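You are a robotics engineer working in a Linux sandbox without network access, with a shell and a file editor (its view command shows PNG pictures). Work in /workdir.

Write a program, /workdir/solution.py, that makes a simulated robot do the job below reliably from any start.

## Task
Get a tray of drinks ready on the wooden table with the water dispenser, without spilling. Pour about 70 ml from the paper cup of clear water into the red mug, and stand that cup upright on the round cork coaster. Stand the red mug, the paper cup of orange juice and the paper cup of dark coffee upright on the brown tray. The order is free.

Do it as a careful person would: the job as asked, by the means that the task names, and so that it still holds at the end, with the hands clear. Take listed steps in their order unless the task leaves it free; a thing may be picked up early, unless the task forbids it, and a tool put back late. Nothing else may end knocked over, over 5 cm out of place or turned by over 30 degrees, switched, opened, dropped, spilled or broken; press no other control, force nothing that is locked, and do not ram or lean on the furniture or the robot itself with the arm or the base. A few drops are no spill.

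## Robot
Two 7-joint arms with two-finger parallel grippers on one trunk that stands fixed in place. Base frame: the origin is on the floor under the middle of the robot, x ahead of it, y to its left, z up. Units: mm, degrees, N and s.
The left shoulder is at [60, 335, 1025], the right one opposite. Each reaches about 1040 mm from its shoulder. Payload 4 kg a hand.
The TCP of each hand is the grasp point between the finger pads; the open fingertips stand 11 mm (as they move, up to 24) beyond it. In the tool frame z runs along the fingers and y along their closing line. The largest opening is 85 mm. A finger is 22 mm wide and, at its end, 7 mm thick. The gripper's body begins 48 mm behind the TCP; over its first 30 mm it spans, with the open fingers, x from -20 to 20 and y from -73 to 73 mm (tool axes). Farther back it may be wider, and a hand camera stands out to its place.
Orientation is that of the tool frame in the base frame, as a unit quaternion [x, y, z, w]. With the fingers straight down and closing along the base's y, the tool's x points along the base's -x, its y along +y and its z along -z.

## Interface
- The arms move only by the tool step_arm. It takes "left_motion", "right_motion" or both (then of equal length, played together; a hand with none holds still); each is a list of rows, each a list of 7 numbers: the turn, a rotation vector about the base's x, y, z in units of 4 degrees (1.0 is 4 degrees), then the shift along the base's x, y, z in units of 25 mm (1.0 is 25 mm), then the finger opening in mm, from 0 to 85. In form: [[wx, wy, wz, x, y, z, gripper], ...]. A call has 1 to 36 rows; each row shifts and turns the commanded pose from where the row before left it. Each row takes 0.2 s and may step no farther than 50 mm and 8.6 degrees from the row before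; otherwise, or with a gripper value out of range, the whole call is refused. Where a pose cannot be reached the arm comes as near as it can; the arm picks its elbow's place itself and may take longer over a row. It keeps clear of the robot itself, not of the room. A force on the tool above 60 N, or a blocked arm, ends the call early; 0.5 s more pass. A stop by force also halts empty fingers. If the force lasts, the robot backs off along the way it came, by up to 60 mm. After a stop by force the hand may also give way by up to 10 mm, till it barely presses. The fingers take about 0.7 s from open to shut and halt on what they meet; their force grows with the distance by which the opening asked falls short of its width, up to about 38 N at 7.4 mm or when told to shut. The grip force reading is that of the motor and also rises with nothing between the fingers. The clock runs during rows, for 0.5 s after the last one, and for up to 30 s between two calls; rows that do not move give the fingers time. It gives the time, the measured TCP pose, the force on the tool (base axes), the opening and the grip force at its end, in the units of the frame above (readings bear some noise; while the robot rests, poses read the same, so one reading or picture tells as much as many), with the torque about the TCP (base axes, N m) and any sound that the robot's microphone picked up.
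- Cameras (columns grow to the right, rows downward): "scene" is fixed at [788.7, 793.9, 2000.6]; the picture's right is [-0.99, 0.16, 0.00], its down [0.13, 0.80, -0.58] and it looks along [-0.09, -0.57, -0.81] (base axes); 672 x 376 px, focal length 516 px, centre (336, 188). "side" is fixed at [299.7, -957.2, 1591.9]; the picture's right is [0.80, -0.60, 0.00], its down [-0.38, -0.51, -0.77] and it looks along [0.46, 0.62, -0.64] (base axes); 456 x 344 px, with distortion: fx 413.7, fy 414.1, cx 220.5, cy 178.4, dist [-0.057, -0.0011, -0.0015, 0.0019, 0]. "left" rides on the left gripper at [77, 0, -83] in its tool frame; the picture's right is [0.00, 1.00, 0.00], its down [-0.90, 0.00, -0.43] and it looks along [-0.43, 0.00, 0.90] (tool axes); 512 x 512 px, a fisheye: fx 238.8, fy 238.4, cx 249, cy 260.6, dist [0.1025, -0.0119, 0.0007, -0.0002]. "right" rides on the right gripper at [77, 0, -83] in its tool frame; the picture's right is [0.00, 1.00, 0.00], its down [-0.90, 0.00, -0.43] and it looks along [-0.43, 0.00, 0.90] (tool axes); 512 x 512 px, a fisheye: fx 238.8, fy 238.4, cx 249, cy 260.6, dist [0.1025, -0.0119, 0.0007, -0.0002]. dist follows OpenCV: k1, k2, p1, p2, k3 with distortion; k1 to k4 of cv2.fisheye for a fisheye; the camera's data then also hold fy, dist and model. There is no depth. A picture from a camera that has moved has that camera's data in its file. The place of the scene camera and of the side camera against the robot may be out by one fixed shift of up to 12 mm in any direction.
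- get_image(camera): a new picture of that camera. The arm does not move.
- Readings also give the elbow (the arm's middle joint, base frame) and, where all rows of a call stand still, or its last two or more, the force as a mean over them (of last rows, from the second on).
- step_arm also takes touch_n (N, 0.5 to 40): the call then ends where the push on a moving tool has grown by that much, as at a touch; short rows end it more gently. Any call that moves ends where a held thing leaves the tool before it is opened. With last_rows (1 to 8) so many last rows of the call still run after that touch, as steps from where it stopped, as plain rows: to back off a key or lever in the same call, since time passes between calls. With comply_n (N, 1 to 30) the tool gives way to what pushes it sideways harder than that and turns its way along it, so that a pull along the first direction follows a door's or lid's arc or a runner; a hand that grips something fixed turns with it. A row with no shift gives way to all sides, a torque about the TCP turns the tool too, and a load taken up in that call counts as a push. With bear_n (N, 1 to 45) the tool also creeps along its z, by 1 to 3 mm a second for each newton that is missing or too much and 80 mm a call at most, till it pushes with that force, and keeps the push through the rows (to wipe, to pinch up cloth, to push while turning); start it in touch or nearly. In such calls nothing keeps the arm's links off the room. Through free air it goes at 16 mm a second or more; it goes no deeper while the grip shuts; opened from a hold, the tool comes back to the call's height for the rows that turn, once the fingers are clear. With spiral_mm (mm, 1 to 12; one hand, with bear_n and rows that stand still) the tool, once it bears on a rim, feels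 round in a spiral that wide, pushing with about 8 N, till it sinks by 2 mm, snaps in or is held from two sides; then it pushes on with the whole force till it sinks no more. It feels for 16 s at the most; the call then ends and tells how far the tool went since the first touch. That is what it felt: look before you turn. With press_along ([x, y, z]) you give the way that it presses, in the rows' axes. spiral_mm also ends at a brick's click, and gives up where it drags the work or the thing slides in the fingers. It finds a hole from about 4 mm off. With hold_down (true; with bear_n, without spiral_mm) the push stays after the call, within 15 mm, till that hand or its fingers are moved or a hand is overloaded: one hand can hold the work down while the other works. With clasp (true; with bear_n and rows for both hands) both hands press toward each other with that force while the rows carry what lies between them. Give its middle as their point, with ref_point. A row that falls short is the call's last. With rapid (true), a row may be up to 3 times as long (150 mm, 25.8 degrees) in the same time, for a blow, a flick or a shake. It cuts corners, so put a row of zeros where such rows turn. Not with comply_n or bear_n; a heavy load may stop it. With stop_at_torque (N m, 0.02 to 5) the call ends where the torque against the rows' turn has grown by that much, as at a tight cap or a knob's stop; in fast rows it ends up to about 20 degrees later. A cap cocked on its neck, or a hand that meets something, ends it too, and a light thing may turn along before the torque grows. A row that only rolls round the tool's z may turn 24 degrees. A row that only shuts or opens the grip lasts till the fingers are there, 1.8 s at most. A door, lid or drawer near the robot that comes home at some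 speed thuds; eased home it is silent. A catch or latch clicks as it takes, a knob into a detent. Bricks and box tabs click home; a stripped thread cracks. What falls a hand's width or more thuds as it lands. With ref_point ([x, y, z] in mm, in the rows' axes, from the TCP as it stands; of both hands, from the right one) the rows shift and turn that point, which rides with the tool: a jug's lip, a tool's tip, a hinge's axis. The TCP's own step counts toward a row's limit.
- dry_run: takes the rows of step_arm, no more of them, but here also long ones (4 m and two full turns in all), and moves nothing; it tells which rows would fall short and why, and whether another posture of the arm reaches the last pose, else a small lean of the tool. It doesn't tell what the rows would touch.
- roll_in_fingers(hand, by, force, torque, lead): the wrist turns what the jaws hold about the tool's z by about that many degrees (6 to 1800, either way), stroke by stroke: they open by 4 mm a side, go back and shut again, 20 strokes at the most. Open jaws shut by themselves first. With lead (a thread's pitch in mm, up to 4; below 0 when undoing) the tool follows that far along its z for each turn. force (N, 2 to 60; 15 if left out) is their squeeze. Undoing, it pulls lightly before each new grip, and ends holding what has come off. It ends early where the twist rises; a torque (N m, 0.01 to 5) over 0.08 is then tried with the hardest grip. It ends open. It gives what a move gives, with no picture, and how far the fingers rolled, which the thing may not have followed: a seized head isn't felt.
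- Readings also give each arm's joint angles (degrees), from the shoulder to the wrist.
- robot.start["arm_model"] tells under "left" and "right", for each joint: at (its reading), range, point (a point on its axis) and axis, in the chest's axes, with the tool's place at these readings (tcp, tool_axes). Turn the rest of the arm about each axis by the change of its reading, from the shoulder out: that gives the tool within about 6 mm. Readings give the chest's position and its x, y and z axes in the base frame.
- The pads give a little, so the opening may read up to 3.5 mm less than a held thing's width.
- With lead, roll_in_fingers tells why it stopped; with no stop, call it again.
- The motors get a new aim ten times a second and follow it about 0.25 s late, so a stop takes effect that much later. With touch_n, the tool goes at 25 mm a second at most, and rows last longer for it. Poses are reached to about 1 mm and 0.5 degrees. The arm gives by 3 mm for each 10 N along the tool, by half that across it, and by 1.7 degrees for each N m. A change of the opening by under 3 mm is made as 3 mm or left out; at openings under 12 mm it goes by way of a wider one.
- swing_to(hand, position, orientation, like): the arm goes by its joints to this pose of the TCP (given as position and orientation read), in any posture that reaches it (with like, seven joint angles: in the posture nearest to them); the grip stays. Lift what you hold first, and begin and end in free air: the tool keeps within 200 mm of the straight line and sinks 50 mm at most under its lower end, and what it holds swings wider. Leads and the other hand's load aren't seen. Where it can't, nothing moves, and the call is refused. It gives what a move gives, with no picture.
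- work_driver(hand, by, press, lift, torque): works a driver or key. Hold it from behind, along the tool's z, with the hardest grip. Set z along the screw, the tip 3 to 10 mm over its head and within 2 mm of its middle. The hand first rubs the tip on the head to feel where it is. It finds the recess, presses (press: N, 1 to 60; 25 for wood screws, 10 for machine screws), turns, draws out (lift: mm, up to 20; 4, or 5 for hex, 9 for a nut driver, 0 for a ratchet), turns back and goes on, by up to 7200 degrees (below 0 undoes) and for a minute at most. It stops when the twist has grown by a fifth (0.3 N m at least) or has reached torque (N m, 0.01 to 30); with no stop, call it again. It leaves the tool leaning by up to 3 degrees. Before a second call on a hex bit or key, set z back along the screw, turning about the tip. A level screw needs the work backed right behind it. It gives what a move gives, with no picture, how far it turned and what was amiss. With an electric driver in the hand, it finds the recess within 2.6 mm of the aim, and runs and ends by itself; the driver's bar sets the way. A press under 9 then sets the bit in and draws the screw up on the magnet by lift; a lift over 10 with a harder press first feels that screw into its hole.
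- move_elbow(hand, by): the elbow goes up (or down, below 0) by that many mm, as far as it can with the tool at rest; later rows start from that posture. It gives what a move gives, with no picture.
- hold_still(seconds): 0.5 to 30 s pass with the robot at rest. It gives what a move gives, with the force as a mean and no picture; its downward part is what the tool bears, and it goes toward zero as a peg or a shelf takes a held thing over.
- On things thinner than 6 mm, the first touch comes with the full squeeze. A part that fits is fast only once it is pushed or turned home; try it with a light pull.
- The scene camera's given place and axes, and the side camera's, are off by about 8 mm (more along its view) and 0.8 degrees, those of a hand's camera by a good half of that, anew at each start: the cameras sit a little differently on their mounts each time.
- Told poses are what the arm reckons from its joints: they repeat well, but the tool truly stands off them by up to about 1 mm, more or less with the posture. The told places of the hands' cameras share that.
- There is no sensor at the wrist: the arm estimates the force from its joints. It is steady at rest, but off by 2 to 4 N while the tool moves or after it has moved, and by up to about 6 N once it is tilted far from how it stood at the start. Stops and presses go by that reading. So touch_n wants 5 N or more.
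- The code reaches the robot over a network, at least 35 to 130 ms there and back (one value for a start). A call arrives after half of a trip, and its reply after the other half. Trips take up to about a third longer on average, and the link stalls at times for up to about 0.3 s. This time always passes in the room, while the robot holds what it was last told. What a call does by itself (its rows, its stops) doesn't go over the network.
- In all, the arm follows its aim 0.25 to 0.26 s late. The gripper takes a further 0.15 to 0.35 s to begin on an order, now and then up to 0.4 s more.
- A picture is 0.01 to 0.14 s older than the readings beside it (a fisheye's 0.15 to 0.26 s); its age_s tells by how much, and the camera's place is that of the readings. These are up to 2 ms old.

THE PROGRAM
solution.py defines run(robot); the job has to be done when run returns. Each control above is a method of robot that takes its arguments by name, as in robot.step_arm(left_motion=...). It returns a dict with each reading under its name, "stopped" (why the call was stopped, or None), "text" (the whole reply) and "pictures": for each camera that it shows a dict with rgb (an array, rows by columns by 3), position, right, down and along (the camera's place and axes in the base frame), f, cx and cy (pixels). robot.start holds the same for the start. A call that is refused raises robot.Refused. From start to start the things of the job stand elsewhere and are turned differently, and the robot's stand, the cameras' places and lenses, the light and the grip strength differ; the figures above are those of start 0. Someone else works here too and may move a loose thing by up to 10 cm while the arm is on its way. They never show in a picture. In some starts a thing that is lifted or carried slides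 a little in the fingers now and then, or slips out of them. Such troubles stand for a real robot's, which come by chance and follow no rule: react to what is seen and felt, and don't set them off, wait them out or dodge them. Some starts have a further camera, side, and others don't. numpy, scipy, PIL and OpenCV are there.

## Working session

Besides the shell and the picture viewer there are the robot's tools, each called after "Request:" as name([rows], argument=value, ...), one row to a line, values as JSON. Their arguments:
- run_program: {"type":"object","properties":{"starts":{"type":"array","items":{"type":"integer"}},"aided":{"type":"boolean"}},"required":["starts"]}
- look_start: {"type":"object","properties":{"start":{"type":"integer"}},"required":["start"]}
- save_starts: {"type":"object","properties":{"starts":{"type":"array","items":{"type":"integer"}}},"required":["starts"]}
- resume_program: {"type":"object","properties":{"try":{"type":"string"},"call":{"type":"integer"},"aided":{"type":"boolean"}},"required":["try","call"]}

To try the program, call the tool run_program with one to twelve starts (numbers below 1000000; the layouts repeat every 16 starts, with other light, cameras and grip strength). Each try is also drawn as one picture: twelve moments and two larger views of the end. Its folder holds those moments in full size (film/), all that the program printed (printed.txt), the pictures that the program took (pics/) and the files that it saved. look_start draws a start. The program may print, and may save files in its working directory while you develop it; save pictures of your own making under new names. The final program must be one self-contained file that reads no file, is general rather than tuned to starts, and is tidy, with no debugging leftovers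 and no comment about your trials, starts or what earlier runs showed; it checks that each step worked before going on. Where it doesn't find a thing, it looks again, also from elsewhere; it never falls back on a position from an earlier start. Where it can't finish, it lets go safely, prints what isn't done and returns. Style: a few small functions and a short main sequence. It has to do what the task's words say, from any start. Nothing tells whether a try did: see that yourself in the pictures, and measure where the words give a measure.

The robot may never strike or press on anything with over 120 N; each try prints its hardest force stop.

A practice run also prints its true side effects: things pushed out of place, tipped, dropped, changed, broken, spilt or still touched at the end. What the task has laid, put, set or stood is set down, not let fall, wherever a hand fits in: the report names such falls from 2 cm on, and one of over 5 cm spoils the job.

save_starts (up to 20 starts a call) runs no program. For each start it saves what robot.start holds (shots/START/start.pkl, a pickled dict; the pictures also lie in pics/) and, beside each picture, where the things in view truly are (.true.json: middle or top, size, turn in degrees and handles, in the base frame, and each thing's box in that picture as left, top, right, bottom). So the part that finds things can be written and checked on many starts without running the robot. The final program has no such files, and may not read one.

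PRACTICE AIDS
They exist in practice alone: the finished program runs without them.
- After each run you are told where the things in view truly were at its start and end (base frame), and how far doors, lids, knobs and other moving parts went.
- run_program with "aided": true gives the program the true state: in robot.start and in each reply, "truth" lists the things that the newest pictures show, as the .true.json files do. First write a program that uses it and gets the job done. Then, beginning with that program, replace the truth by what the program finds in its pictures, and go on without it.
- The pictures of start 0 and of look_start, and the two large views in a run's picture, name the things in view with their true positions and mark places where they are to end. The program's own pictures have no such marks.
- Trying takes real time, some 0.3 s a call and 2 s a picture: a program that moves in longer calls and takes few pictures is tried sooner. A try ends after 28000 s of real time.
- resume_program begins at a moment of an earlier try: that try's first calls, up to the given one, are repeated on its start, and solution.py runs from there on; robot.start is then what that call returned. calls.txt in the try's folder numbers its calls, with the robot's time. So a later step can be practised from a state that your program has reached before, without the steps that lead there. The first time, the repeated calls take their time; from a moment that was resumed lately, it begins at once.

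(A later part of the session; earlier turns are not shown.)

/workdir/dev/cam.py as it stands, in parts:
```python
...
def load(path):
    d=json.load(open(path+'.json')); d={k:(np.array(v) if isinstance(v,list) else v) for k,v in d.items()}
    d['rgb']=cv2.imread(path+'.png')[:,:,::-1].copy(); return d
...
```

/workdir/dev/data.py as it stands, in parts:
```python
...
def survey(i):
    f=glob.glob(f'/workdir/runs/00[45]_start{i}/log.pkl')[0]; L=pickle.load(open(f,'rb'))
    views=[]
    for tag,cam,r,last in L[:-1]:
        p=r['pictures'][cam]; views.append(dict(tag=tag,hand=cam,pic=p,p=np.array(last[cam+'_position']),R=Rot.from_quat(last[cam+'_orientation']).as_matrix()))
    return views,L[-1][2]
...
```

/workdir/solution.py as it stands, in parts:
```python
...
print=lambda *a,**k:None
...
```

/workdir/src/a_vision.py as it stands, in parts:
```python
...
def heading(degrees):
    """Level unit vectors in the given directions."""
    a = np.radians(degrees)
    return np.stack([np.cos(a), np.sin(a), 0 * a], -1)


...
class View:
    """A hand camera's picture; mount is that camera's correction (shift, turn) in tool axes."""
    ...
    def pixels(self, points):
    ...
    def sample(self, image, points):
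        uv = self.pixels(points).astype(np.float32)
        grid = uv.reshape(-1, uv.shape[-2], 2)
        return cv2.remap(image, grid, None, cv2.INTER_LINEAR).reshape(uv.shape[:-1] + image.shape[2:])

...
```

View /workdir/dev/v.png

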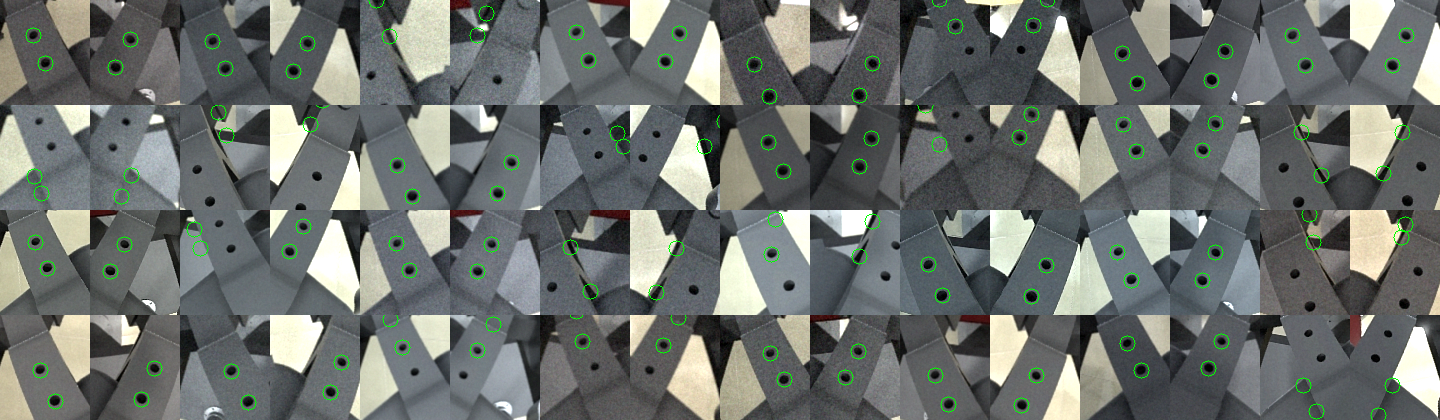

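```bash
cd /workdir && ls -la . dev src runs && cat src/a_vision.py
```

```text
.:
total 40
drwxr-xr-x  8 agent agent 4096 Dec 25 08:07 .
drwxr-xr-x 22 root  root  4096 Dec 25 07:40 ..
drwxr-xr-x  2 agent agent 4096 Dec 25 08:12 dev
drwxr-xr-x  2 agent agent 4096 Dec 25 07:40 pics
drwxr-xr-x 20 agent agent 4096 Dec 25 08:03 runs
drwxr-xr-x 18 agent agent 4096 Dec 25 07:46 shots
-rw-r--r--  1 agent agent 3630 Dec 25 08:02 solution.py
drwxr-xr-x  2 agent agent 4096 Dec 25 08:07 src
drwxr-xr-x  3 agent agent 4096 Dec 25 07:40 start0

dev:
total 70028
drwxr-xr-x 2 agent agent     4096 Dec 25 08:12 .
drwxr-xr-x 8 agent agent     4096 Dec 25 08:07 ..
-rw-r--r-- 1 agent agent     2095 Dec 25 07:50 base.py
-rw-r--r-- 1 agent agent     1100 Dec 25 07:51 cam.py
-rw-r--r-- 1 agent agent     1307 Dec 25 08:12 data.py
-rw-r--r-- 1 agent agent     3397 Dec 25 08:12 holes.pkl
-rw-r--r-- 1 agent agent  2816951 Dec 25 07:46 m0.png
-rw-r--r-- 1 agent agent  2948448 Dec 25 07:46 m1.png
-rw-r--r-- 1 agent agent      691 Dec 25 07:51 mont.py
-rw-r--r-- 1 agent agent     2789 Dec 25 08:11 mounts.pkl
-rw-r--r-- 1 agent agent 62485838 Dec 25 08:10 rims.pkl
-rw-r--r-- 1 agent agent  2588360 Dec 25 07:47 side.png
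-rw-r--r-- 1 agent agent     1440 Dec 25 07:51 t1.py
-rw-r--r-- 1 agent agent     2160 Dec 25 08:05 t2.py
-rw-r--r-- 1 agent agent      416 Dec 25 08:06 t3.py
-rw-r--r-- 1 agent agent     2530 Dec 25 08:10 t4.py
-rw-r--r-- 1 agent agent     1119 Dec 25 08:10 t5.py
-rw-r--r-- 1 agent agent     1335 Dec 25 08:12 t6.py
-rw-r--r-- 1 agent agent     1941 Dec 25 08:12 t7.py
-rw-r--r-- 1 agent agent   800844 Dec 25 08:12 v.png

runs:
total 80
drwxr-xr-x 20 agent agent 4096 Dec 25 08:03 .
drwxr-xr-x  8 agent agent 4096 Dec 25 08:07 ..
drwxr-xr-x  4 agent agent 4096 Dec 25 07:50 002_start0
drwxr-xr-x  4 agent agent 4096 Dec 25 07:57 003_start0
drwxr-xr-x  4 agent agent 4096 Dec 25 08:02 004_start0
drwxr-xr-x  4 agent agent 4096 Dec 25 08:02 004_start1
drwxr-xr-x  4 agent agent 4096 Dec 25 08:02 004_start2
drwxr-xr-x  4 agent agent 4096 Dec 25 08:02 004_start3
drwxr-xr-x  4 agent agent 4096 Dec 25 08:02 004_start4
drwxr-xr-x  4 agent agent 4096 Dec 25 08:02 004_start5
drwxr-xr-x  4 agent agent 4096 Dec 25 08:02 004_start6
drwxr-xr-x  4 agent agent 4096 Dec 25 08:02 004_start7
drwxr-xr-x  4 agent agent 4096 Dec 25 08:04 005_start10
drwxr-xr-x  4 agent agent 4096 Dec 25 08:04 005_start11
drwxr-xr-x  4 agent agent 4096 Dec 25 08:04 005_start12
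drwxr-xr-x  4 agent agent 4096 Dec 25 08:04 005_start13
drwxr-xr-x  4 agent agent 4096 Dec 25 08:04 005_start14
drwxr-xr-x  4 agent agent 4096 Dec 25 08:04 005_start15
drwxr-xr-x  4 agent agent 4096 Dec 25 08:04 005_start8
drwxr-xr-x  4 agent agent 4096 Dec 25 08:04 005_start9

src:
total 20
drwxr-xr-x 2 agent agent 4096 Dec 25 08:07 .
drwxr-xr-x 8 agent agent 4096 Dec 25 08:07 ..
-rw-r--r-- 1 agent agent 8386 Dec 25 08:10 a_vision.py
import cv2
import numpy as np
from scipy import ndimage
from scipy.optimize import least_squares
from scipy.spatial.transform import Rotation

UP = np.array([0.0, 0.0, 1.0])
TABLE = 750.0
CUP_R, CUP_H = 35.0, 80.0
MUG_R, MUG_H = 39.0, 95.0
GRIPPER_OUTLINE = ([0, 0.28, 0.3, 0.44, 0.62, 0.86, 1.1], [0.58, 0.58, 0.11, 0.12, 0.33, 0.35, 0.62])
LENS = np.array([77.0, 0.0, -83.0])


def heading(degrees):
    """Level unit vectors in the given directions."""
    a = np.radians(degrees)
    return np.stack([np.cos(a), np.sin(a), 0 * a], -1)


def bearing(v):
    return np.degrees(np.arctan2(v[..., 1], v[..., 0]))


def flat(v):
    """Level length of vectors."""
    return np.hypot(v[..., 0], v[..., 1])


def turn(rotvec):
    return Rotation.from_rotvec(rotvec, degrees=True).as_matrix()


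class View:
    """A hand camera's picture; mount is that camera's correction (shift, turn) in tool axes."""

    def __init__(self, hand, picture, tcp, axes, mount):
        self.hand, self.picture, self.tcp, self.axes, self.mount = hand, picture, tcp, axes, mount
        rgb = cv2.GaussianBlur(picture["rgb"].astype(np.float32), (0, 0), 0.7) + 4
        self.white = np.log(np.minimum(rgb[..., 0], rgb[..., 2]))
        r, g, b = np.moveaxis(np.log(cv2.GaussianBlur(rgb, (0, 0), 0.7)), 2, 0)
        colour = np.dstack([g, r - g, b - g])
        wood = (abs(r - g - 0.07) < 0.1) & (abs(b - g + 0.36) < 0.14) & (g > 3.6)
        self.colour = colour - (np.median(colour[wood], 0) if wood.sum() > 500 else np.float32([4.5, 0.07, -0.31]))

    @property
    def eye(self):
        return np.asarray(self.picture["position"]) + self.axes @ self.mount[:3]

    def pixels(self, points):
        p = self.picture
        twist = turn(self.axes @ self.mount[3:])
        c = (points - self.eye) @ twist @ np.column_stack([p["right"], p["down"], p["along"]])
        off = flat(c) + 1e-9
        angle = np.minimum(np.arctan2(off, c[..., 2]), 1.5)
        scale = angle * np.polyval([*p["dist"][::-1], 1], angle ** 2) / off
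        return np.stack([p["cx"] + p["f"] * scale * c[..., 0], p["cy"] + p["fy"] * scale * c[..., 1]], -1)

    def sample(self, image, points):
        uv = self.pixels(points).astype(np.float32)
        grid = uv.reshape(-1, uv.shape[-2], 2)
        return cv2.remap(image, grid, None, cv2.INTER_LINEAR).reshape(uv.shape[:-1] + image.shape[2:])

    def sees(self, points):
        """Whether points lie in the lens's circle and are not hidden by the open gripper."""
        uv = self.pixels(points)
        p = self.picture
        aside, down = abs(uv[..., 0] - p["cx"]) / p["f"], (uv[..., 1] - p["cy"]) / p["f"]
        clear = down < np.interp(aside, *GRIPPER_OUTLINE)
        return clear & (flat(uv - [p["cx"], p["cy"]]) < 1.16 * p["f"]) & (abs(uv - 255.5) < 252).all(-1)


def grid(centre, half, step):
    """A level square of points; rows run along x, columns along y."""
    line = np.arange(-half, half + step / 2, step)
    x, y = np.meshgrid(line, line, indexing="ij")
    return np.asarray(centre) + np.dstack([x, y, 0 * x])


def ring_candidates(view, z, radius, step=2.5):
    """Places at height z where a circle of that radius is whiter inside than outside."""
    points = grid([*view.eye[:2], z], min(1.9 * (view.eye[2] - z), 800), step)
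    white = cv2.GaussianBlur(view.sample(view.white, points), (0, 0), 0.8)
    gx, gy = np.gradient(white)
    weight = view.sees(points) / (np.hypot(gx, gy) + 0.02)
    k = grid([0, 0, 0], step * np.ceil(radius / step + 3), step)
    ring = np.exp(-0.5 * ((flat(k) - radius) / 2.0) ** 2)
    ring = -ring / ring.sum() / (flat(k) + 1e-9)
    score = cv2.filter2D(gx * weight, -1, ring * k[..., 0]) + cv2.filter2D(gy * weight, -1, ring * k[..., 1])
    return points[(score == ndimage.maximum_filter(score, 15)) & (score > 0.42)]


def edge_offsets(view, image, ring, outward, reach):
    """For each point of a ring, how far outward the image falls most steeply, and how steeply."""
    steps = np.linspace(-reach, reach, 41)
    profile = view.sample(image, ring[:, None] + steps[:, None] * outward[:, None])
    fall = -ndimage.gaussian_filter1d(profile, 1.5, order=1, mode="nearest") * np.hanning(45)[2:-2] ** 0.3
    best = np.clip(fall.argmax(1), 1, 39)
    a, b, c = (fall[np.arange(len(best)), best + i] for i in (-1, 0, 1))
    shift = np.clip(0.5 * (a - c) / np.minimum(a - 2 * b + c, -1e-9), -1, 1)
    return steps[best] + shift * reach / 20, b * 20 / reach


def fit_rim(view, centre, radius):
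    """Fits a level circle to a rim. Gives its centre, its radius and the share of it that was seen."""
    out = heading(np.arange(0, 360, 5))
    basis = np.column_stack([out[:, :2], np.ones(len(out))])
    pixel = np.linalg.norm(centre - view.eye) / view.picture["f"]
    for reach in (5 + pixel, 2 + 1.5 * pixel, 1 + 1.5 * pixel):
        ring = centre + radius * out
        offset, fall = edge_offsets(view, view.white, ring, out, reach)
        good = view.sees(ring) & (fall * pixel > 0.015)
        if good.sum() < 20:
            return centre, radius, 0.0
        weight = good * 1.0
        for _ in range(6):
            change = np.linalg.lstsq(basis * weight[:, None], offset * weight, rcond=None)[0]
            miss = (offset - basis @ change) / (0.3 + 0.4 * pixel)
            weight = good / (1 + miss ** 2)
        centre, radius = centre + [*change[:2], 0], radius + change[2]
    return centre, radius, np.mean(good & (abs(miss) < 1.3))


def name_rim(view, centre, radius):
    """Tells by the colours on, in and under a rim whose it is."""
    pixel = np.linalg.norm(centre - view.eye) / view.picture["f"]
    out = heading(np.arange(0, 360, 10))
    rim = np.median(view.sample(view.colour, centre + (radius - 1.5 - pixel) * out), 0)
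    edge = np.median(view.sample(view.colour, centre + (radius + 0.3 * pixel) * out), 0)
    disc = grid(centre, 26, 2)
    inside = view.sample(view.colour, disc)[flat(disc - centre) < 27]
    near_side = centre + (radius - 5) * heading(bearing(view.eye - centre) + np.linspace(-40, 40, 9))
    wall = np.median(view.sample(view.colour, near_side - np.linspace(14, 40, 6)[:, None, None] * UP), (0, 1))
    if not (rim[0] > -0.6 and 0.08 < rim[2] < 0.42):
        return None
    if np.mean(inside[:, 2] < -0.3) > 0.12:
        return "juice"
    if edge[1] > 0.02:
        return "mug" if np.mean(inside[:, 1] > 0.2) < 0.1 else None
    if edge[1] < -0.065:
        return "other mug" if wall[1] < -0.22 else None
    if np.mean((inside[:, 0] < rim[0] - 0.7) & (inside[:, 1] > 0)) > 0.1:
        return "coffee"
    if np.mean(inside[:, 1] < rim[1] - 0.05) > 0.07 and rim[2] < 0.27:
        return "water"


def find_vessels(view):
    """The rim centres of the cups and mugs that a picture shows, by name."""
    found = {}
    for z, edge, names in ((TABLE + CUP_H, 36.5, ("water", "juice", "coffee")), (TABLE + MUG_H, 38.5, ("mug", "other mug"))):
        for start in ring_candidates(view, z, edge + 0.5):
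            centre, radius, share = fit_rim(view, start, edge)
            steep = (view.eye[2] - z) / np.linalg.norm(view.eye - centre)
            name = name_rim(view, centre, radius) if share > 0.7 and steep > 0.5 and abs(radius - edge) < 5 else None
            if name in names and share * steep > found.get(name, (0,))[0]:
                found[name] = share * steep, centre
    return {name: centre for name, (_, centre) in found.items()}


def calibrate(sightings, mounts):
    """Corrects the cameras' mounts so that all (view, name, rim centre) agree on where the rims are."""
    names = sorted({name for _, name, _ in sightings})
    seen = [view.pixels(centre) for view, _, centre in sightings]
    start = [np.median([c for _, n, c in sightings if n == name], 0) for name in names]

    def misfit(x):
        mounts["left"][:], mounts["right"][:] = x[:6], x[6:12]
        rims = {name: np.array([*xy, c[2]]) for name, xy, c in zip(names, x[12:].reshape(-1, 2), start)}
        errors = [(view.pixels(rims[name]) - uv) / (0.3 + 120 / np.linalg.norm(view.eye - rims[name]))
                  for (view, name, _), uv in zip(sightings, seen)]
        return np.concatenate([*errors, x[:12] / np.tile([3, 3, 3, 0.35, 0.35, 0.35], 2) / 2])

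    x = np.concatenate([mounts["left"], mounts["right"], *(c[:2] for c in start)])
    for loss in ("soft_l1", "cauchy"):
        x = least_squares(misfit, x, loss=loss).x
    misfit(x)
```

```bash
cd /workdir && cat dev/base.py dev/cam.py dev/mont.py dev/data.py dev/t5.py dev/t7.py; cat solution.py
```

```text
import numpy as np, cv2, pickle, time
from scipy.spatial.transform import Rotation as Rot, Slerp
np.set_printoptions(precision=1, suppress=True, linewidth=200)
def frame(az, pitch):
    a, p = np.radians([az, pitch])
    z = np.array([np.cos(p)*np.cos(a), np.cos(p)*np.sin(a), -np.sin(p)])
    x = np.array([np.sin(p)*np.cos(a), np.sin(p)*np.sin(a), np.cos(p)])
    return np.column_stack([x, np.cross(z, x), z])
class B:
    def __init__(s, robot):
        s.r = robot; s.last = robot.start; s.gap = {'left':85,'right':85}; s.log=[]
    def pose(s, h):
        return np.array(s.last[h+'_position']), Rot.from_quat(s.last[h+'_orientation']).as_matrix()
    def show(s, h, tag=''):
        l=s.last
        print(tag, l['t'], h, l[h+'_position'], 'F', l[h+'_wrist_force'], 'M', l[h+'_moment'], 'gap', l[h+'_finger_gap'], l[h+'_gripper_force'], 'q', l[h+'_joint angles'], 'el', l[h+'_elbow'], l['stopped'], list(l.get('pictures',{})))
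    def move(s, h, p, R=None, step=30., turn=6., tag='', **kw):
        p0, R0 = s.pose(h)
        if R is None: R = R0
        d = np.array(p) - p0; w = Rot.from_matrix(R @ R0.T).as_rotvec(degrees=True)
        n = int(np.ceil(max(np.linalg.norm(d)/step, np.linalg.norm(w)/turn, 1)*1.5))
        t = np.linspace(0,1,n+1); f = np.diff(3*t**2-2*t**3)
        rows = [[*(w*k/4), *(d*k/25), s.gap[h]] for k in f]
        for i in range(0,n,36):
            s.last = s.r.step_arm(**{h+'_motion': rows[i:i+36]}, **kw)
        s.show(h, tag)
        p1,R1=s.pose(h); print('   err', p1-p, np.degrees(Rot.from_matrix(R1@R.T).magnitude()).round(2))
    def grip(s, h, g):
        s.gap[h]=g
        s.last = s.r.step_arm(**{h+'_motion': [[0,0,0,0,0,0,g]]}); s.show(h,'grip %g'%g)
    def swing(s, h, p, R, like):
        s.last = s.r.swing_to(hand=h, position=list(map(float,p)), orientation=list(Rot.from_matrix(R).as_quat()), like=like); s.show(h,'swing')
    def pic(s, cam, tag=''):
        r = s.r.get_image(camera=cam)
        s.log.append((tag, cam, r, s.last))
        return r['pictures'][cam]
    def save(s):
        pickle.dump(s.log, open('log.pkl','wb'))
import numpy as np, cv2, json
def load(path):
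    d=json.load(open(path+'.json')); d={k:(np.array(v) if isinstance(v,list) else v) for k,v in d.items()}
    d['rgb']=cv2.imread(path+'.png')[:,:,::-1].copy(); return d
def project(pic, P):
    A=np.array([pic['right'],pic['down'],pic['along']]); c=(np.asarray(P,float)-pic['position'])@A.T
    m=pic.get('model'); k=pic.get('dist')
    if m=='fisheye':
        r=np.hypot(c[...,0],c[...,1])+1e-9; t=np.arctan2(r,c[...,2]); td=t*(1+k[0]*t**2+k[1]*t**4+k[2]*t**6+k[3]*t**8)
        x,y=c[...,0]*td/r,c[...,1]*td/r
    else:
        x,y=c[...,0]/c[...,2],c[...,1]/c[...,2]
        if m=='radial':
            r2=x*x+y*y; s=1+k[0]*r2+k[1]*r2**2
            x,y=x*s+2*k[2]*x*y+k[3]*(r2+2*x*x), y*s+k[2]*(r2+2*y*y)+2*k[3]*x*y
    return np.stack([pic['cx']+pic['f']*x,pic['cy']+pic.get('fy',pic['f'])*y],-1)
def rect(pic,o,u,v,nu,nv):
    U,V=np.meshgrid(np.arange(nu),np.arange(nv)); P=np.array(o)+U[...,None]*np.array(u)+V[...,None]*np.array(v)
    uv=project(pic,P).astype(np.float32)
    return cv2.remap(pic['rgb'],uv[...,0],uv[...,1],cv2.INTER_CUBIC)
import sys,cv2,numpy as np
# usage: mont.py out cols size gain files...
out,cols,size,gain=sys.argv[1],int(sys.argv[2]),int(sys.argv[3]),float(sys.argv[4])
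ims=[]
for f in sys.argv[5:]:
    im=cv2.imread(f); s=size/max(im.shape[:2]); im=cv2.resize(im,None,fx=s,fy=s,interpolation=cv2.INTER_CUBIC if s>1 else cv2.INTER_AREA)
    im=np.clip(im*gain,0,255).astype(np.uint8)
    cv2.putText(im,f.split('/')[-1][:-4],(3,14),0,.5,(0,255,255),1); ims.append(im)
H=max(i.shape[0] for i in ims)
ims=[cv2.copyMakeBorder(i,0,H-i.shape[0],0,size-i.shape[1],0) for i in ims]
while len(ims)%cols: ims.append(ims[0]*0)
cv2.imwrite(out,np.vstack([np.hstack(ims[r:r+cols]) for r in range(0,len(ims),cols)]))
import pickle,glob,numpy as np
from scipy.spatial.transform import Rotation as Rot
def survey(i):
    f=glob.glob(f'/workdir/runs/00[45]_start{i}/log.pkl')[0]; L=pickle.load(open(f,'rb'))
    views=[]
    for tag,cam,r,last in L[:-1]:
        p=r['pictures'][cam]; views.append(dict(tag=tag,hand=cam,pic=p,p=np.array(last[cam+'_position']),R=Rot.from_quat(last[cam+'_orientation']).as_matrix()))
    return views,L[-1][2]
def vessels(T):
    out=[]
    for t in T:
        if t['name'] in('mug','paper cup') and all(np.hypot(*(np.array(t['centre'])-o['centre'])[:2])>5 for o in out): out.append(t)
    return out
def truth(T):
    hot=[t for t in T if t['name']=='hot tap lever'][0]['handles'][0]; off=np.array([hot[0]-931,hot[1]+185,0.])
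    cups=[t for t in T if t['name']=='paper cup']; mug=[t for t in T if t['name']=='mug'][0]
    rim=lambda t:np.array([*t['centre'][:2],t['foot_top_z'][1]])
    d=dict(water=rim(cups[0]),juice=rim(cups[1]),coffee=rim(cups[2]),mug=rim(mug)-19*np.array([np.cos(np.radians(mug['yaw'])),np.sin(np.radians(mug['yaw'])),0]),other=off+[1150,251,845])
    tray=[t for t in T if t['name']=='tray'][0]
    return d,dict(off=off,handle=mug['yaw'],tray=np.array(tray['top']),tray_yaw=tray['yaw'],coaster=np.array([t['top'] for t in T if t['name']=='coaster' and 'top' in t][0]))
import sys,time; sys.path[:0]=['dev','src']
from data import *; from a_vision import *
np.set_printoptions(precision=1,suppress=True,linewidth=200)
t0=time.time(); E=[]; RR=[]; M={}
for i in range(16):
    V,T=survey(i); tr,_=truth(T); tr['other mug']=tr.pop('other')
    mounts={'left':np.zeros(6),'right':np.zeros(6)}
    views=[View(v['hand'],v['pic'],v['p'],v['R'],mounts[v['hand']]) for v in V]
    S=[(v,n,c) for v in views for n,c in find_vessels(v).items()]
    bad=[(views.index(v),n,c) for v,n,c in S if flat(c-tr[n])>35]
    first={n:sum(1 for v,m,c in S if m==n and views.index(v)<5) for n in tr}
    calibrate(S,mounts); M[i]=mounts
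    res=[]
    for k in (7,10):
        v=views[k]; f=find_vessels(v)
        if not f: continue
        n=min(f,key=lambda n:flat(f[n]-v.eye)); res.append((n,(f[n]-tr[n])[:2])); E.append((f[n]-tr[n])[:2]); RR.append((n,fit_rim(v,f[n],37)[1]))
    print(i,list(first.values()),bad,mounts['left'],mounts['right'],res)
print(np.std(E,0),np.abs(E).max(0),time.time()-t0); print({n:np.round([r for m,r in RR if m==n],1) for n in tr})
pickle.dump(M,open('dev/mounts.pkl','wb'))
import sys,time; sys.path[:0]=['dev','src']
from data import *; from a_vision import *
np.set_printoptions(precision=2,suppress=True,linewidth=200)
M=pickle.load(open('dev/mounts.pkl','rb'))
def backproject(v,uv,x):
    f=lambda q:v.pixels(v.tcp+v.axes@np.array([x,*q]))-uv
    return least_squares(f,[0,-50]).x
def holes(views,guess):
    im=np.mean([v.white for v in views],0)
    spot=cv2.GaussianBlur(im,(0,0),5)-cv2.GaussianBlur(im,(0,0),2)
    ring=cv2.morphologyEx(cv2.GaussianBlur(im,(0,0),1.2),cv2.MORPH_BLACKHAT,cv2.getStructuringElement(cv2.MORPH_ELLIPSE,(13,13)))
    spot=np.minimum(spot,cv2.GaussianBlur(ring,(0,0),1.5))
    cut=lambda im,p,r:cv2.getRectSubPix(im,(2*r+1,2*r+1),tuple(map(float,p)))
    wide=ndimage.maximum_filter(spot,9)
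    tot=np.min([cut(wide,p,36) for p in guess],0); sh=np.array(np.unravel_index(cv2.GaussianBlur(tot,(0,0),2).argmax(),tot.shape)[::-1])-36
    out=[]
    for p in guess+sh:
        c=cut(spot,p,8); p=p+np.array(np.unravel_index(c.argmax(),c.shape)[::-1])-8
        for _ in range(3):
            c=np.maximum(cut(spot,p,4)-.4*c.max(),0); p=p+np.array(ndimage.center_of_mass(c)[::-1])-4; c=cut(spot,p,4)
        out.append(p)
    return np.array(out),tot.max()
G=np.array([[128,418],[140,447],[370,418],[358,447.]]); R=[]; ims=[]; H={}
for i in range(16):
    V,T=survey(i)
    for h in ('left','right'):
        vs=[View(v['hand'],v['pic'],v['p'],v['R'],M[i][h]) for v in V[:5] if v['hand']==h]
        uv,s=holes(vs,G); H[i,h]=uv
        R.append([backproject(vs[0],p,19.5) for p in uv])
        im=np.clip(vs[0].picture['rgb'][:,:,::-1]*3.,0,255).astype(np.uint8)
        for p in uv: cv2.circle(im,tuple(p.round().astype(int)),8,(0,255,0))
        ims.append(np.hstack([im[385:490,90:180],im[385:490,320:410]]))
R=np.array(R); print(np.median(R,0),R.std(0)); pickle.dump(H,open('dev/holes.pkl','wb'))
cv2.imwrite('dev/v.png',np.vstack([np.hstack(ims[j:j+8]) for j in range(0,32,8)]))
import numpy as np, cv2, pickle, time
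print=lambda *a,**k:None
from scipy.spatial.transform import Rotation as Rot, Slerp
np.set_printoptions(precision=1, suppress=True, linewidth=200)
def frame(az, pitch):
    a, p = np.radians([az, pitch])
    z = np.array([np.cos(p)*np.cos(a), np.cos(p)*np.sin(a), -np.sin(p)])
    x = np.array([np.sin(p)*np.cos(a), np.sin(p)*np.sin(a), np.cos(p)])
    return np.column_stack([x, np.cross(z, x), z])
class B:
    def __init__(s, robot):
        s.r = robot; s.last = robot.start; s.gap = {'left':85,'right':85}; s.log=[]
    def pose(s, h):
        return np.array(s.last[h+'_position']), Rot.from_quat(s.last[h+'_orientation']).as_matrix()
    def show(s, h, tag=''):
        l=s.last
        print(tag, l['t'], h, l[h+'_position'], 'F', l[h+'_wrist_force'], 'M', l[h+'_moment'], 'gap', l[h+'_finger_gap'], l[h+'_gripper_force'], 'q', l[h+'_joint angles'], 'el', l[h+'_elbow'], l['stopped'], list(l.get('pictures',{})))
    def move(s, h, p, R=None, step=30., turn=6., tag='', **kw):
        p0, R0 = s.pose(h)
        if R is None: R = R0
        d = np.array(p) - p0; w = Rot.from_matrix(R @ R0.T).as_rotvec(degrees=True)
        n = int(np.ceil(max(np.linalg.norm(d)/step, np.linalg.norm(w)/turn, 1)*1.5))
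        t = np.linspace(0,1,n+1); f = np.diff(3*t**2-2*t**3)
        rows = [[*(w*k/4), *(d*k/25), s.gap[h]] for k in f]
        for i in range(0,n,36):
            s.last = s.r.step_arm(**{h+'_motion': rows[i:i+36]}, **kw)
        s.show(h, tag)
        p1,R1=s.pose(h); print('   err', p1-p, np.degrees(Rot.from_matrix(R1@R.T).magnitude()).round(2))
    def grip(s, h, g):
        s.gap[h]=g
        s.last = s.r.step_arm(**{h+'_motion': [[0,0,0,0,0,0,g]]}); s.show(h,'grip %g'%g)
    def swing(s, h, p, R, like):
        s.last = s.r.swing_to(hand=h, position=list(map(float,p)), orientation=list(Rot.from_matrix(R).as_quat()), like=like); s.show(h,'swing')
    def pic(s, cam, tag=''):
        r = s.r.get_image(camera=cam)
        s.log.append((tag, cam, r, s.last))
        return r['pictures'][cam]
    def save(s):
        pickle.dump(s.log, open('log.pkl','wb'))
SH={'left':np.array([60,335,1025.]),'right':np.array([60,-335,1025.])}
def run(robot):
    b=B(robot)
    things={}
    def note(r):
        for t in r.get('truth',[]): things[(t['name'],tuple(t.get('centre',t.get('top',[0]))))]=t
    note(robot.start)
    for h in ('left','right'):
        b.move(h,SH[h]+[370,0,215],step=45)
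        b.swing(h,SH[h]+[370,0,215],frame(0,50),[0,-10,0,95,0,55,0])
    for h,azs in (('left',(0,-40)),('right',(0,40,-55))):
        for az in azs:
            a=np.radians(az*.6)
            b.move(h,SH[h]+[370*np.cos(a),370*np.sin(a),215],frame(az,50),step=45,turn=8); b.pic(h,'survey'); note(b.log[-1][2])
        if h=='left': b.move(h,SH[h]+[300,200,215],frame(35,50),step=45,turn=8)
    b.move('right',SH['right']+[300,-200,215],frame(-35,50),step=45,turn=8)
    rims=[np.array([*t['centre'][:2],t['foot_top_z'][1]]) for t in things.values() if t['name'] in('paper cup','mug')]
    for h in ('left','right'):
        c=min(rims,key=lambda c:abs(np.linalg.norm((c-SH[h])[:2])-700)+.3*c[0])
        a0=np.degrees(np.arctan2(*(c-SH[h])[1::-1]))
        for da,pi,D in ((-40,45,230),(40,45,230),(0,60,160)):
            R=frame(a0+da,pi); cam=c-(R@[-.43,0,.9])*(D+40); b.move(h,cam-R@[77,0,-83],R,step=45,turn=8); b.pic(h,'close'); note(b.log[-1][2])
        s=1 if h=='left' else -1
        b.move(h,b.pose(h)[0]+[-50,0,120],step=45)
        b.move(h,SH[h]+[300,200*s,215],frame(35*s,50),step=45,turn=8)
    b.log.append(('truth',None,list(things.values()),None))
    b.save()
```

```bash
cd /workdir && ls start0/pics runs/003_start0 runs/003_start0/pics | head -80; python3 -c "
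import pickle
s=pickle.load(open('shots/0/start.pkl','rb'))
print(s.keys()); print(s['arm_model']); print(s['text'][:3000])"
```

```text
runs/003_start0:
calls.txt
film
film.png
log.pkl
pics
printed.txt
solution.py

runs/003_start0/pics:
000_left.json
000_left.png
000_right.json
000_right.png
000_scene.json
000_scene.png
000_side.json
000_side.png
007_left.json
007_left.png
009_left.json
009_left.png
011_left.json
011_left.png
024_left.json
024_left.png
027_left.json
027_left.png
030_left.json
030_left.png
031_right.json
031_right.png
035_left.json
035_left.png
036_right.json
036_right.png
040_left.json
040_left.png
041_right.json
041_right.png
045_left.json
045_left.png
046_right.json
046_right.png
049_left.json
049_left.png
050_right.json
050_right.png
054_left.json
054_left.png
055_right.json
055_right.png
058_left.json
058_left.png
059_right.json
059_right.png
063_left.json
063_left.png
064_right.json
064_right.png
068_left.json
068_left.png
069_right.json
069_right.png
072_left.json
072_left.png
073_right.json
073_right.png
077_left.json
077_left.png
078_right.json
078_right.png
082_left.json
082_left.png
083_right.json
083_right.png
086_left.json
086_left.png

start0/pics:
dict_keys(['stopped', 'text', 't', 'left_position', 'left_orientation', 'left_wrist_force', 'left_moment', 'left_finger_gap', 'left_gripper_force', 'left_joint angles', 'left_elbow', 'right_position', 'right_orientation', 'right_wrist_force', 'right_moment', 'right_finger_gap', 'right_gripper_force', 'right_joint angles', 'right_elbow', 'chest position', 'chest axes', 'pictures', 'arm_model'])
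{'left': {'at': [-0.86, 17.87, -37.53, 79.57, 10.77, 86.19, 144.01], 'range': [[-175.0, 175.0], [-126.0, 126.0], [-175.0, 175.0], [2.0, 145.0], [-175.0, 175.0], [-117.0, 117.0], [-175.0, 175.0]], 'point': [[60.0, 330.0, -128.4], [59.9, 335.4, 0.0], [124.4, 342.7, 200.2], [185.3, 338.6, 401.6], [349.8, 211.1, 388.9], [435.2, 148.7, 381.8], [434.9, 148.6, 214.3]], 'axis': [[0.0, 0.0, -1.0], [-0.0149, 0.9999, 0.0], [0.3069, 0.0046, 0.9517], [0.5679, 0.8016, -0.187], [0.8067, -0.5872, -0.067], [0.5885, 0.8085, -0.0005], [-0.0008, -0.0001, -1.0]], 'slides': [False, False, False, False, False, False, False], 'tcp': [434.8, 148.6, 72.3], 'tool_axes': [[-1.0, 0.001, 0.0008], [0.001, 1.0, -0.0001], [-0.0008, -0.0001, -1.0]]}, 'right': {'at': [-18.71, 16.06, -54.2, 80.44, 12.95, 89.96, 145.58], 'range': [[-175.0, 175.0], [-126.0, 126.0], [-175.0, 175.0], [2.0, 145.0], [-175.0, 175.0], [-117.0, 117.0], [-175.0, 175.0]], 'point': [[60.0, -330.0, -128.4], [58.3, -335.1, 0.0], [111.3, -359.8, 202.2], [163.0, -373.3, 405.8], [331.4, -250.5, 407.2], [418.7, -190.5, 407.2], [418.7, -190.3, 239.7]], 'axis': [[0.0, 0.0, 1.0], [0.3208, 0.9471, 0.0], [-0.262, 0.0887, -0.961], [-0.5505, 0.8041, 0.2243], [-0.8252, -0.5649, 0.0001], [-0.5649, 0.8252, 0.0002], [-0.0004, -0.0006, 1.0]], 'slides': [False, False, False, False, False, False, False], 'tcp': [418.8, -190.2, 97.7], 'tool_axes': [[-1.0, 0.0005, -0.0004], [0.0005, 1.0, 0.0006], [0.0004, 0.0006, -1.0]]}}
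t: 0.0
left_position: [434.8, 148.7, 1097.2]
left_orientation: [0.001, 1.0, 0.0, 0.0]
left_wrist_force: [0.0, 0.0, 0.0]
left_moment: [0.0, 0.0, 0.0]
left_finger_gap: 85.2
left_gripper_force: 0.2
left_joint angles: [-0.9, 17.9, -37.5, 79.6, 10.8, 86.2, 144.0]
left_elbow: [184.9, 338.9, 1426.1]
right_position: [418.6, -190.4, 1122.5]
right_orientation: [0.0, 1.0, 0.0, 0.0]
right_wrist_force: [0.0, 0.0, 0.0]
right_moment: [0.0, 0.0, 0.0]
right_finger_gap: 85.2
right_gripper_force: 0.0
right_joint angles: [-18.7, 16.1, -54.2, 80.4, 13.0, 90.0, 145.6]
right_elbow: [162.9, -373.1, 1431.0]
chest position: [0.2, -0.0, 1024.7]
chest axes: [[1.0, 0.0, 0.0], [0.0, 1.0, 0.0], [0.0, 0.0, 1.0]]
```

View /workdir/start0/pics/000_scene.png

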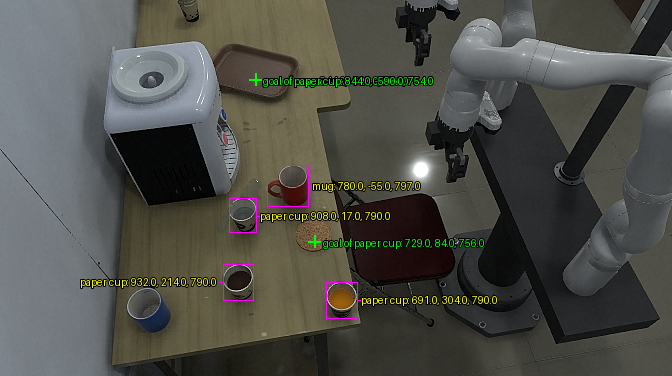

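```bash
cd /workdir && cat > dev/t8.py <<'E'
import sys,time; sys.path[:0]=['dev','src']
from data import *; from a_vision import *
ims=[]
for i,k in ((0,0),(3,2),(7,1),(12,3)):
    V,T=survey(i); im=np.clip(V[k]['pic']['rgb'][:,:,::-1]*1.0,0,255)
    im=(255*(im/255)**.55).astype(np.uint8)
    ims.append(cv2.resize(im[260:512,20:490],None,fx=1.7,fy=1.7,interpolation=cv2.INTER_CUBIC))
cv2.imwrite('dev/v.png',np.vstack([np.hstack(ims[:2]),np.hstack(ims[2:])]))
E
python3 dev/t8.py
```

```text
(no output)
```

View /workdir/dev/v.png

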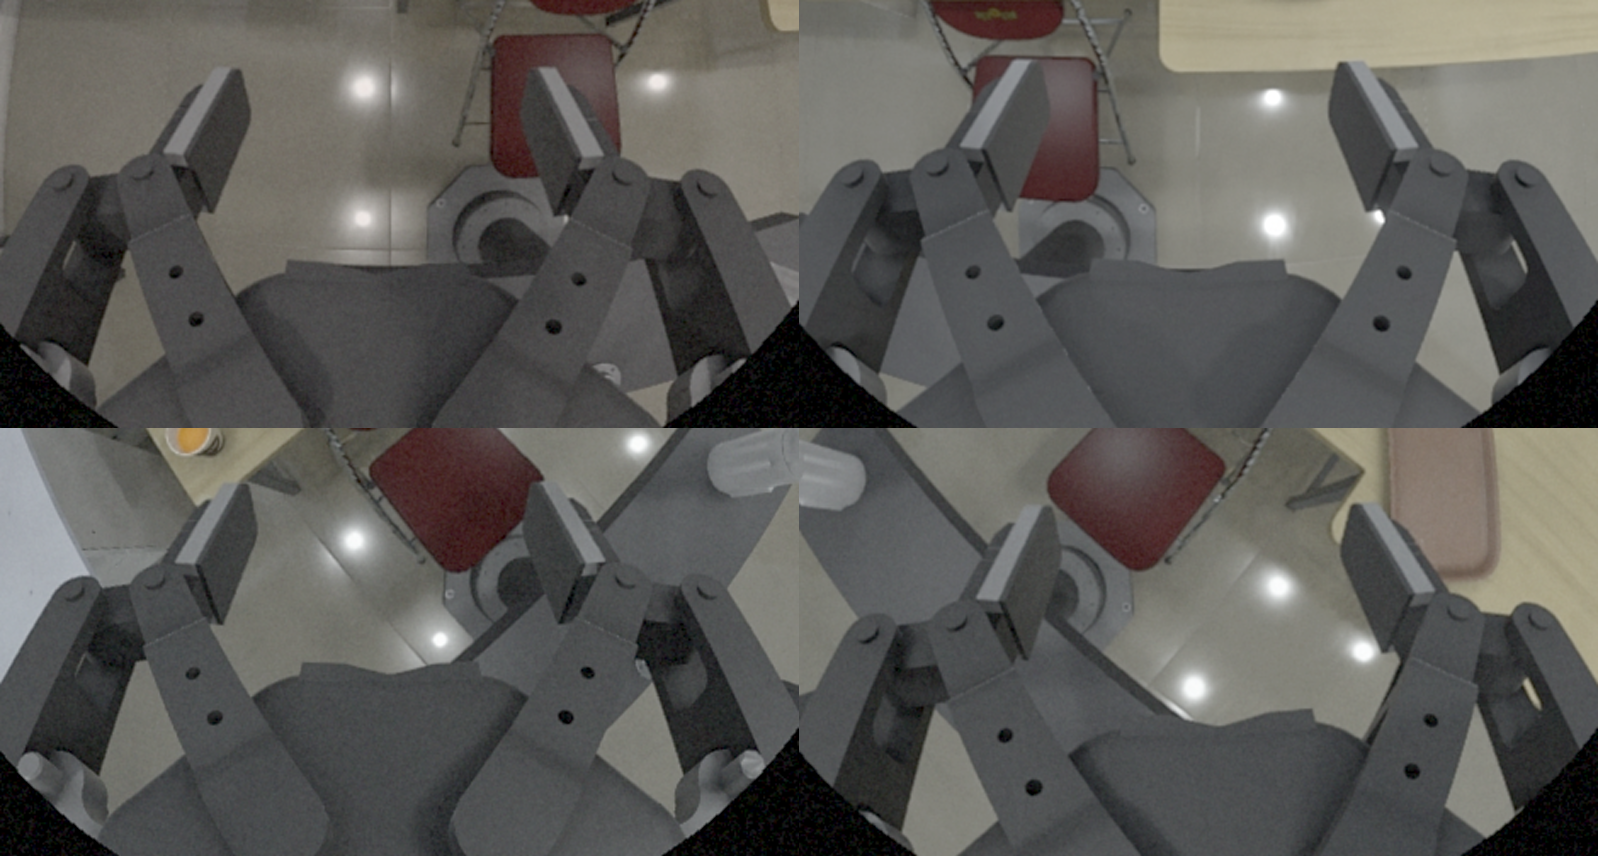

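```bash
cd /workdir && cat > dev/t7.py <<'E'
import sys,time; sys.path[:0]=['dev','src']
from data import *; from a_vision import *
np.set_printoptions(precision=2,suppress=True,linewidth=200)
M=pickle.load(open('dev/mounts.pkl','rb'))
HOLES=np.array([[19.5,-30.3,-57.95],[19.5,-24.5,-64.7],[19.5,30.3,-57.95],[19.5,24.5,-64.7]])
def backproject(v,uv,x):
    f=lambda q:v.pixels(v.tcp+v.axes@np.array([x,*q]))-uv
    return least_squares(f,[0,-50]).x
def find_holes(views):
    view=views[0]
    image=cv2.GaussianBlur(np.mean([v.white for v in views],0),(0,0),1.3)
    around=[np.roll(image,np.round(8*h[:2]).astype(int),(0,1)) for h in heading(np.arange(0,360,30))]
    dot=np.minimum(np.min(around,0)-image,.5)
    shifts=np.mgrid[-15:15:.7,-15:15:.7,-15:15:.7].reshape(3,-1,1).T.reshape(-1,1,3)
    holes=view.tcp+(HOLES+shifts)@view.axes.T
    sc=view.sample(ndimage.maximum_filter(dot,5),holes.reshape(43,-1,3)).reshape(-1,4)
    sc=sc.min(1)+.3*sc.mean(1)
    spots=view.pixels(holes[sc.argmax()])
    dark=cv2.GaussianBlur(image,(0,0),5)-image
    for _ in range(6):
        for spot in spots:
            patch=cv2.getRectSubPix(dark,(13,13),tuple(spot))
            spot+=np.array(ndimage.center_of_mass(np.maximum(patch-.4*patch.max(),0))[::-1])-6
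    return spots,sc.max()
R=[]; ims=[]; H={}; S=[]
for i in range(16):
    V,T=survey(i)
    for h in ('left','right'):
        vs=[View(v['hand'],v['pic'],v['p'],v['R'],np.zeros(6)) for v in V[:5] if v['hand']==h]
        uv,s=find_holes(vs); H[i,h]=uv; S.append(s); vs[0].mount=M[i][h]
        R.append([backproject(vs[0],p,19.5) for p in uv])
        im=np.clip(vs[0].picture['rgb'][:,:,::-1]*3.,0,255).astype(np.uint8)
        for p in uv: cv2.circle(im,tuple(p.round().astype(int)),8,(0,255,0))
        ims.append(np.hstack([im[385:490,90:180],im[385:490,320:410]]))
R=np.array(R); print(np.median(R,0),R.std(0),np.array(S)); pickle.dump(H,open('dev/holes.pkl','wb'))
cv2.imwrite('dev/v.png',np.vstack([np.hstack(ims[j:j+8]) for j in range(0,32,8)]))
E
python3 dev/t7.py
```

```text
[[-29.51 -58.68]
 [-23.75 -65.27]
 [ 30.37 -58.42]
 [ 24.71 -65.19]] [[1.56 0.87]
 [1.52 0.82]
 [1.33 0.83]
 [1.32 0.78]] [0.65 0.65 0.65 0.65 0.65 0.65 0.65 0.65 0.65 0.65 0.65 0.65 0.65 0.65 0.65 0.65 0.65 0.65 0.65 0.65 0.65 0.65 0.65 0.65 0.65 0.65 0.65 0.65 0.65 0.65 0.65 0.65]
```

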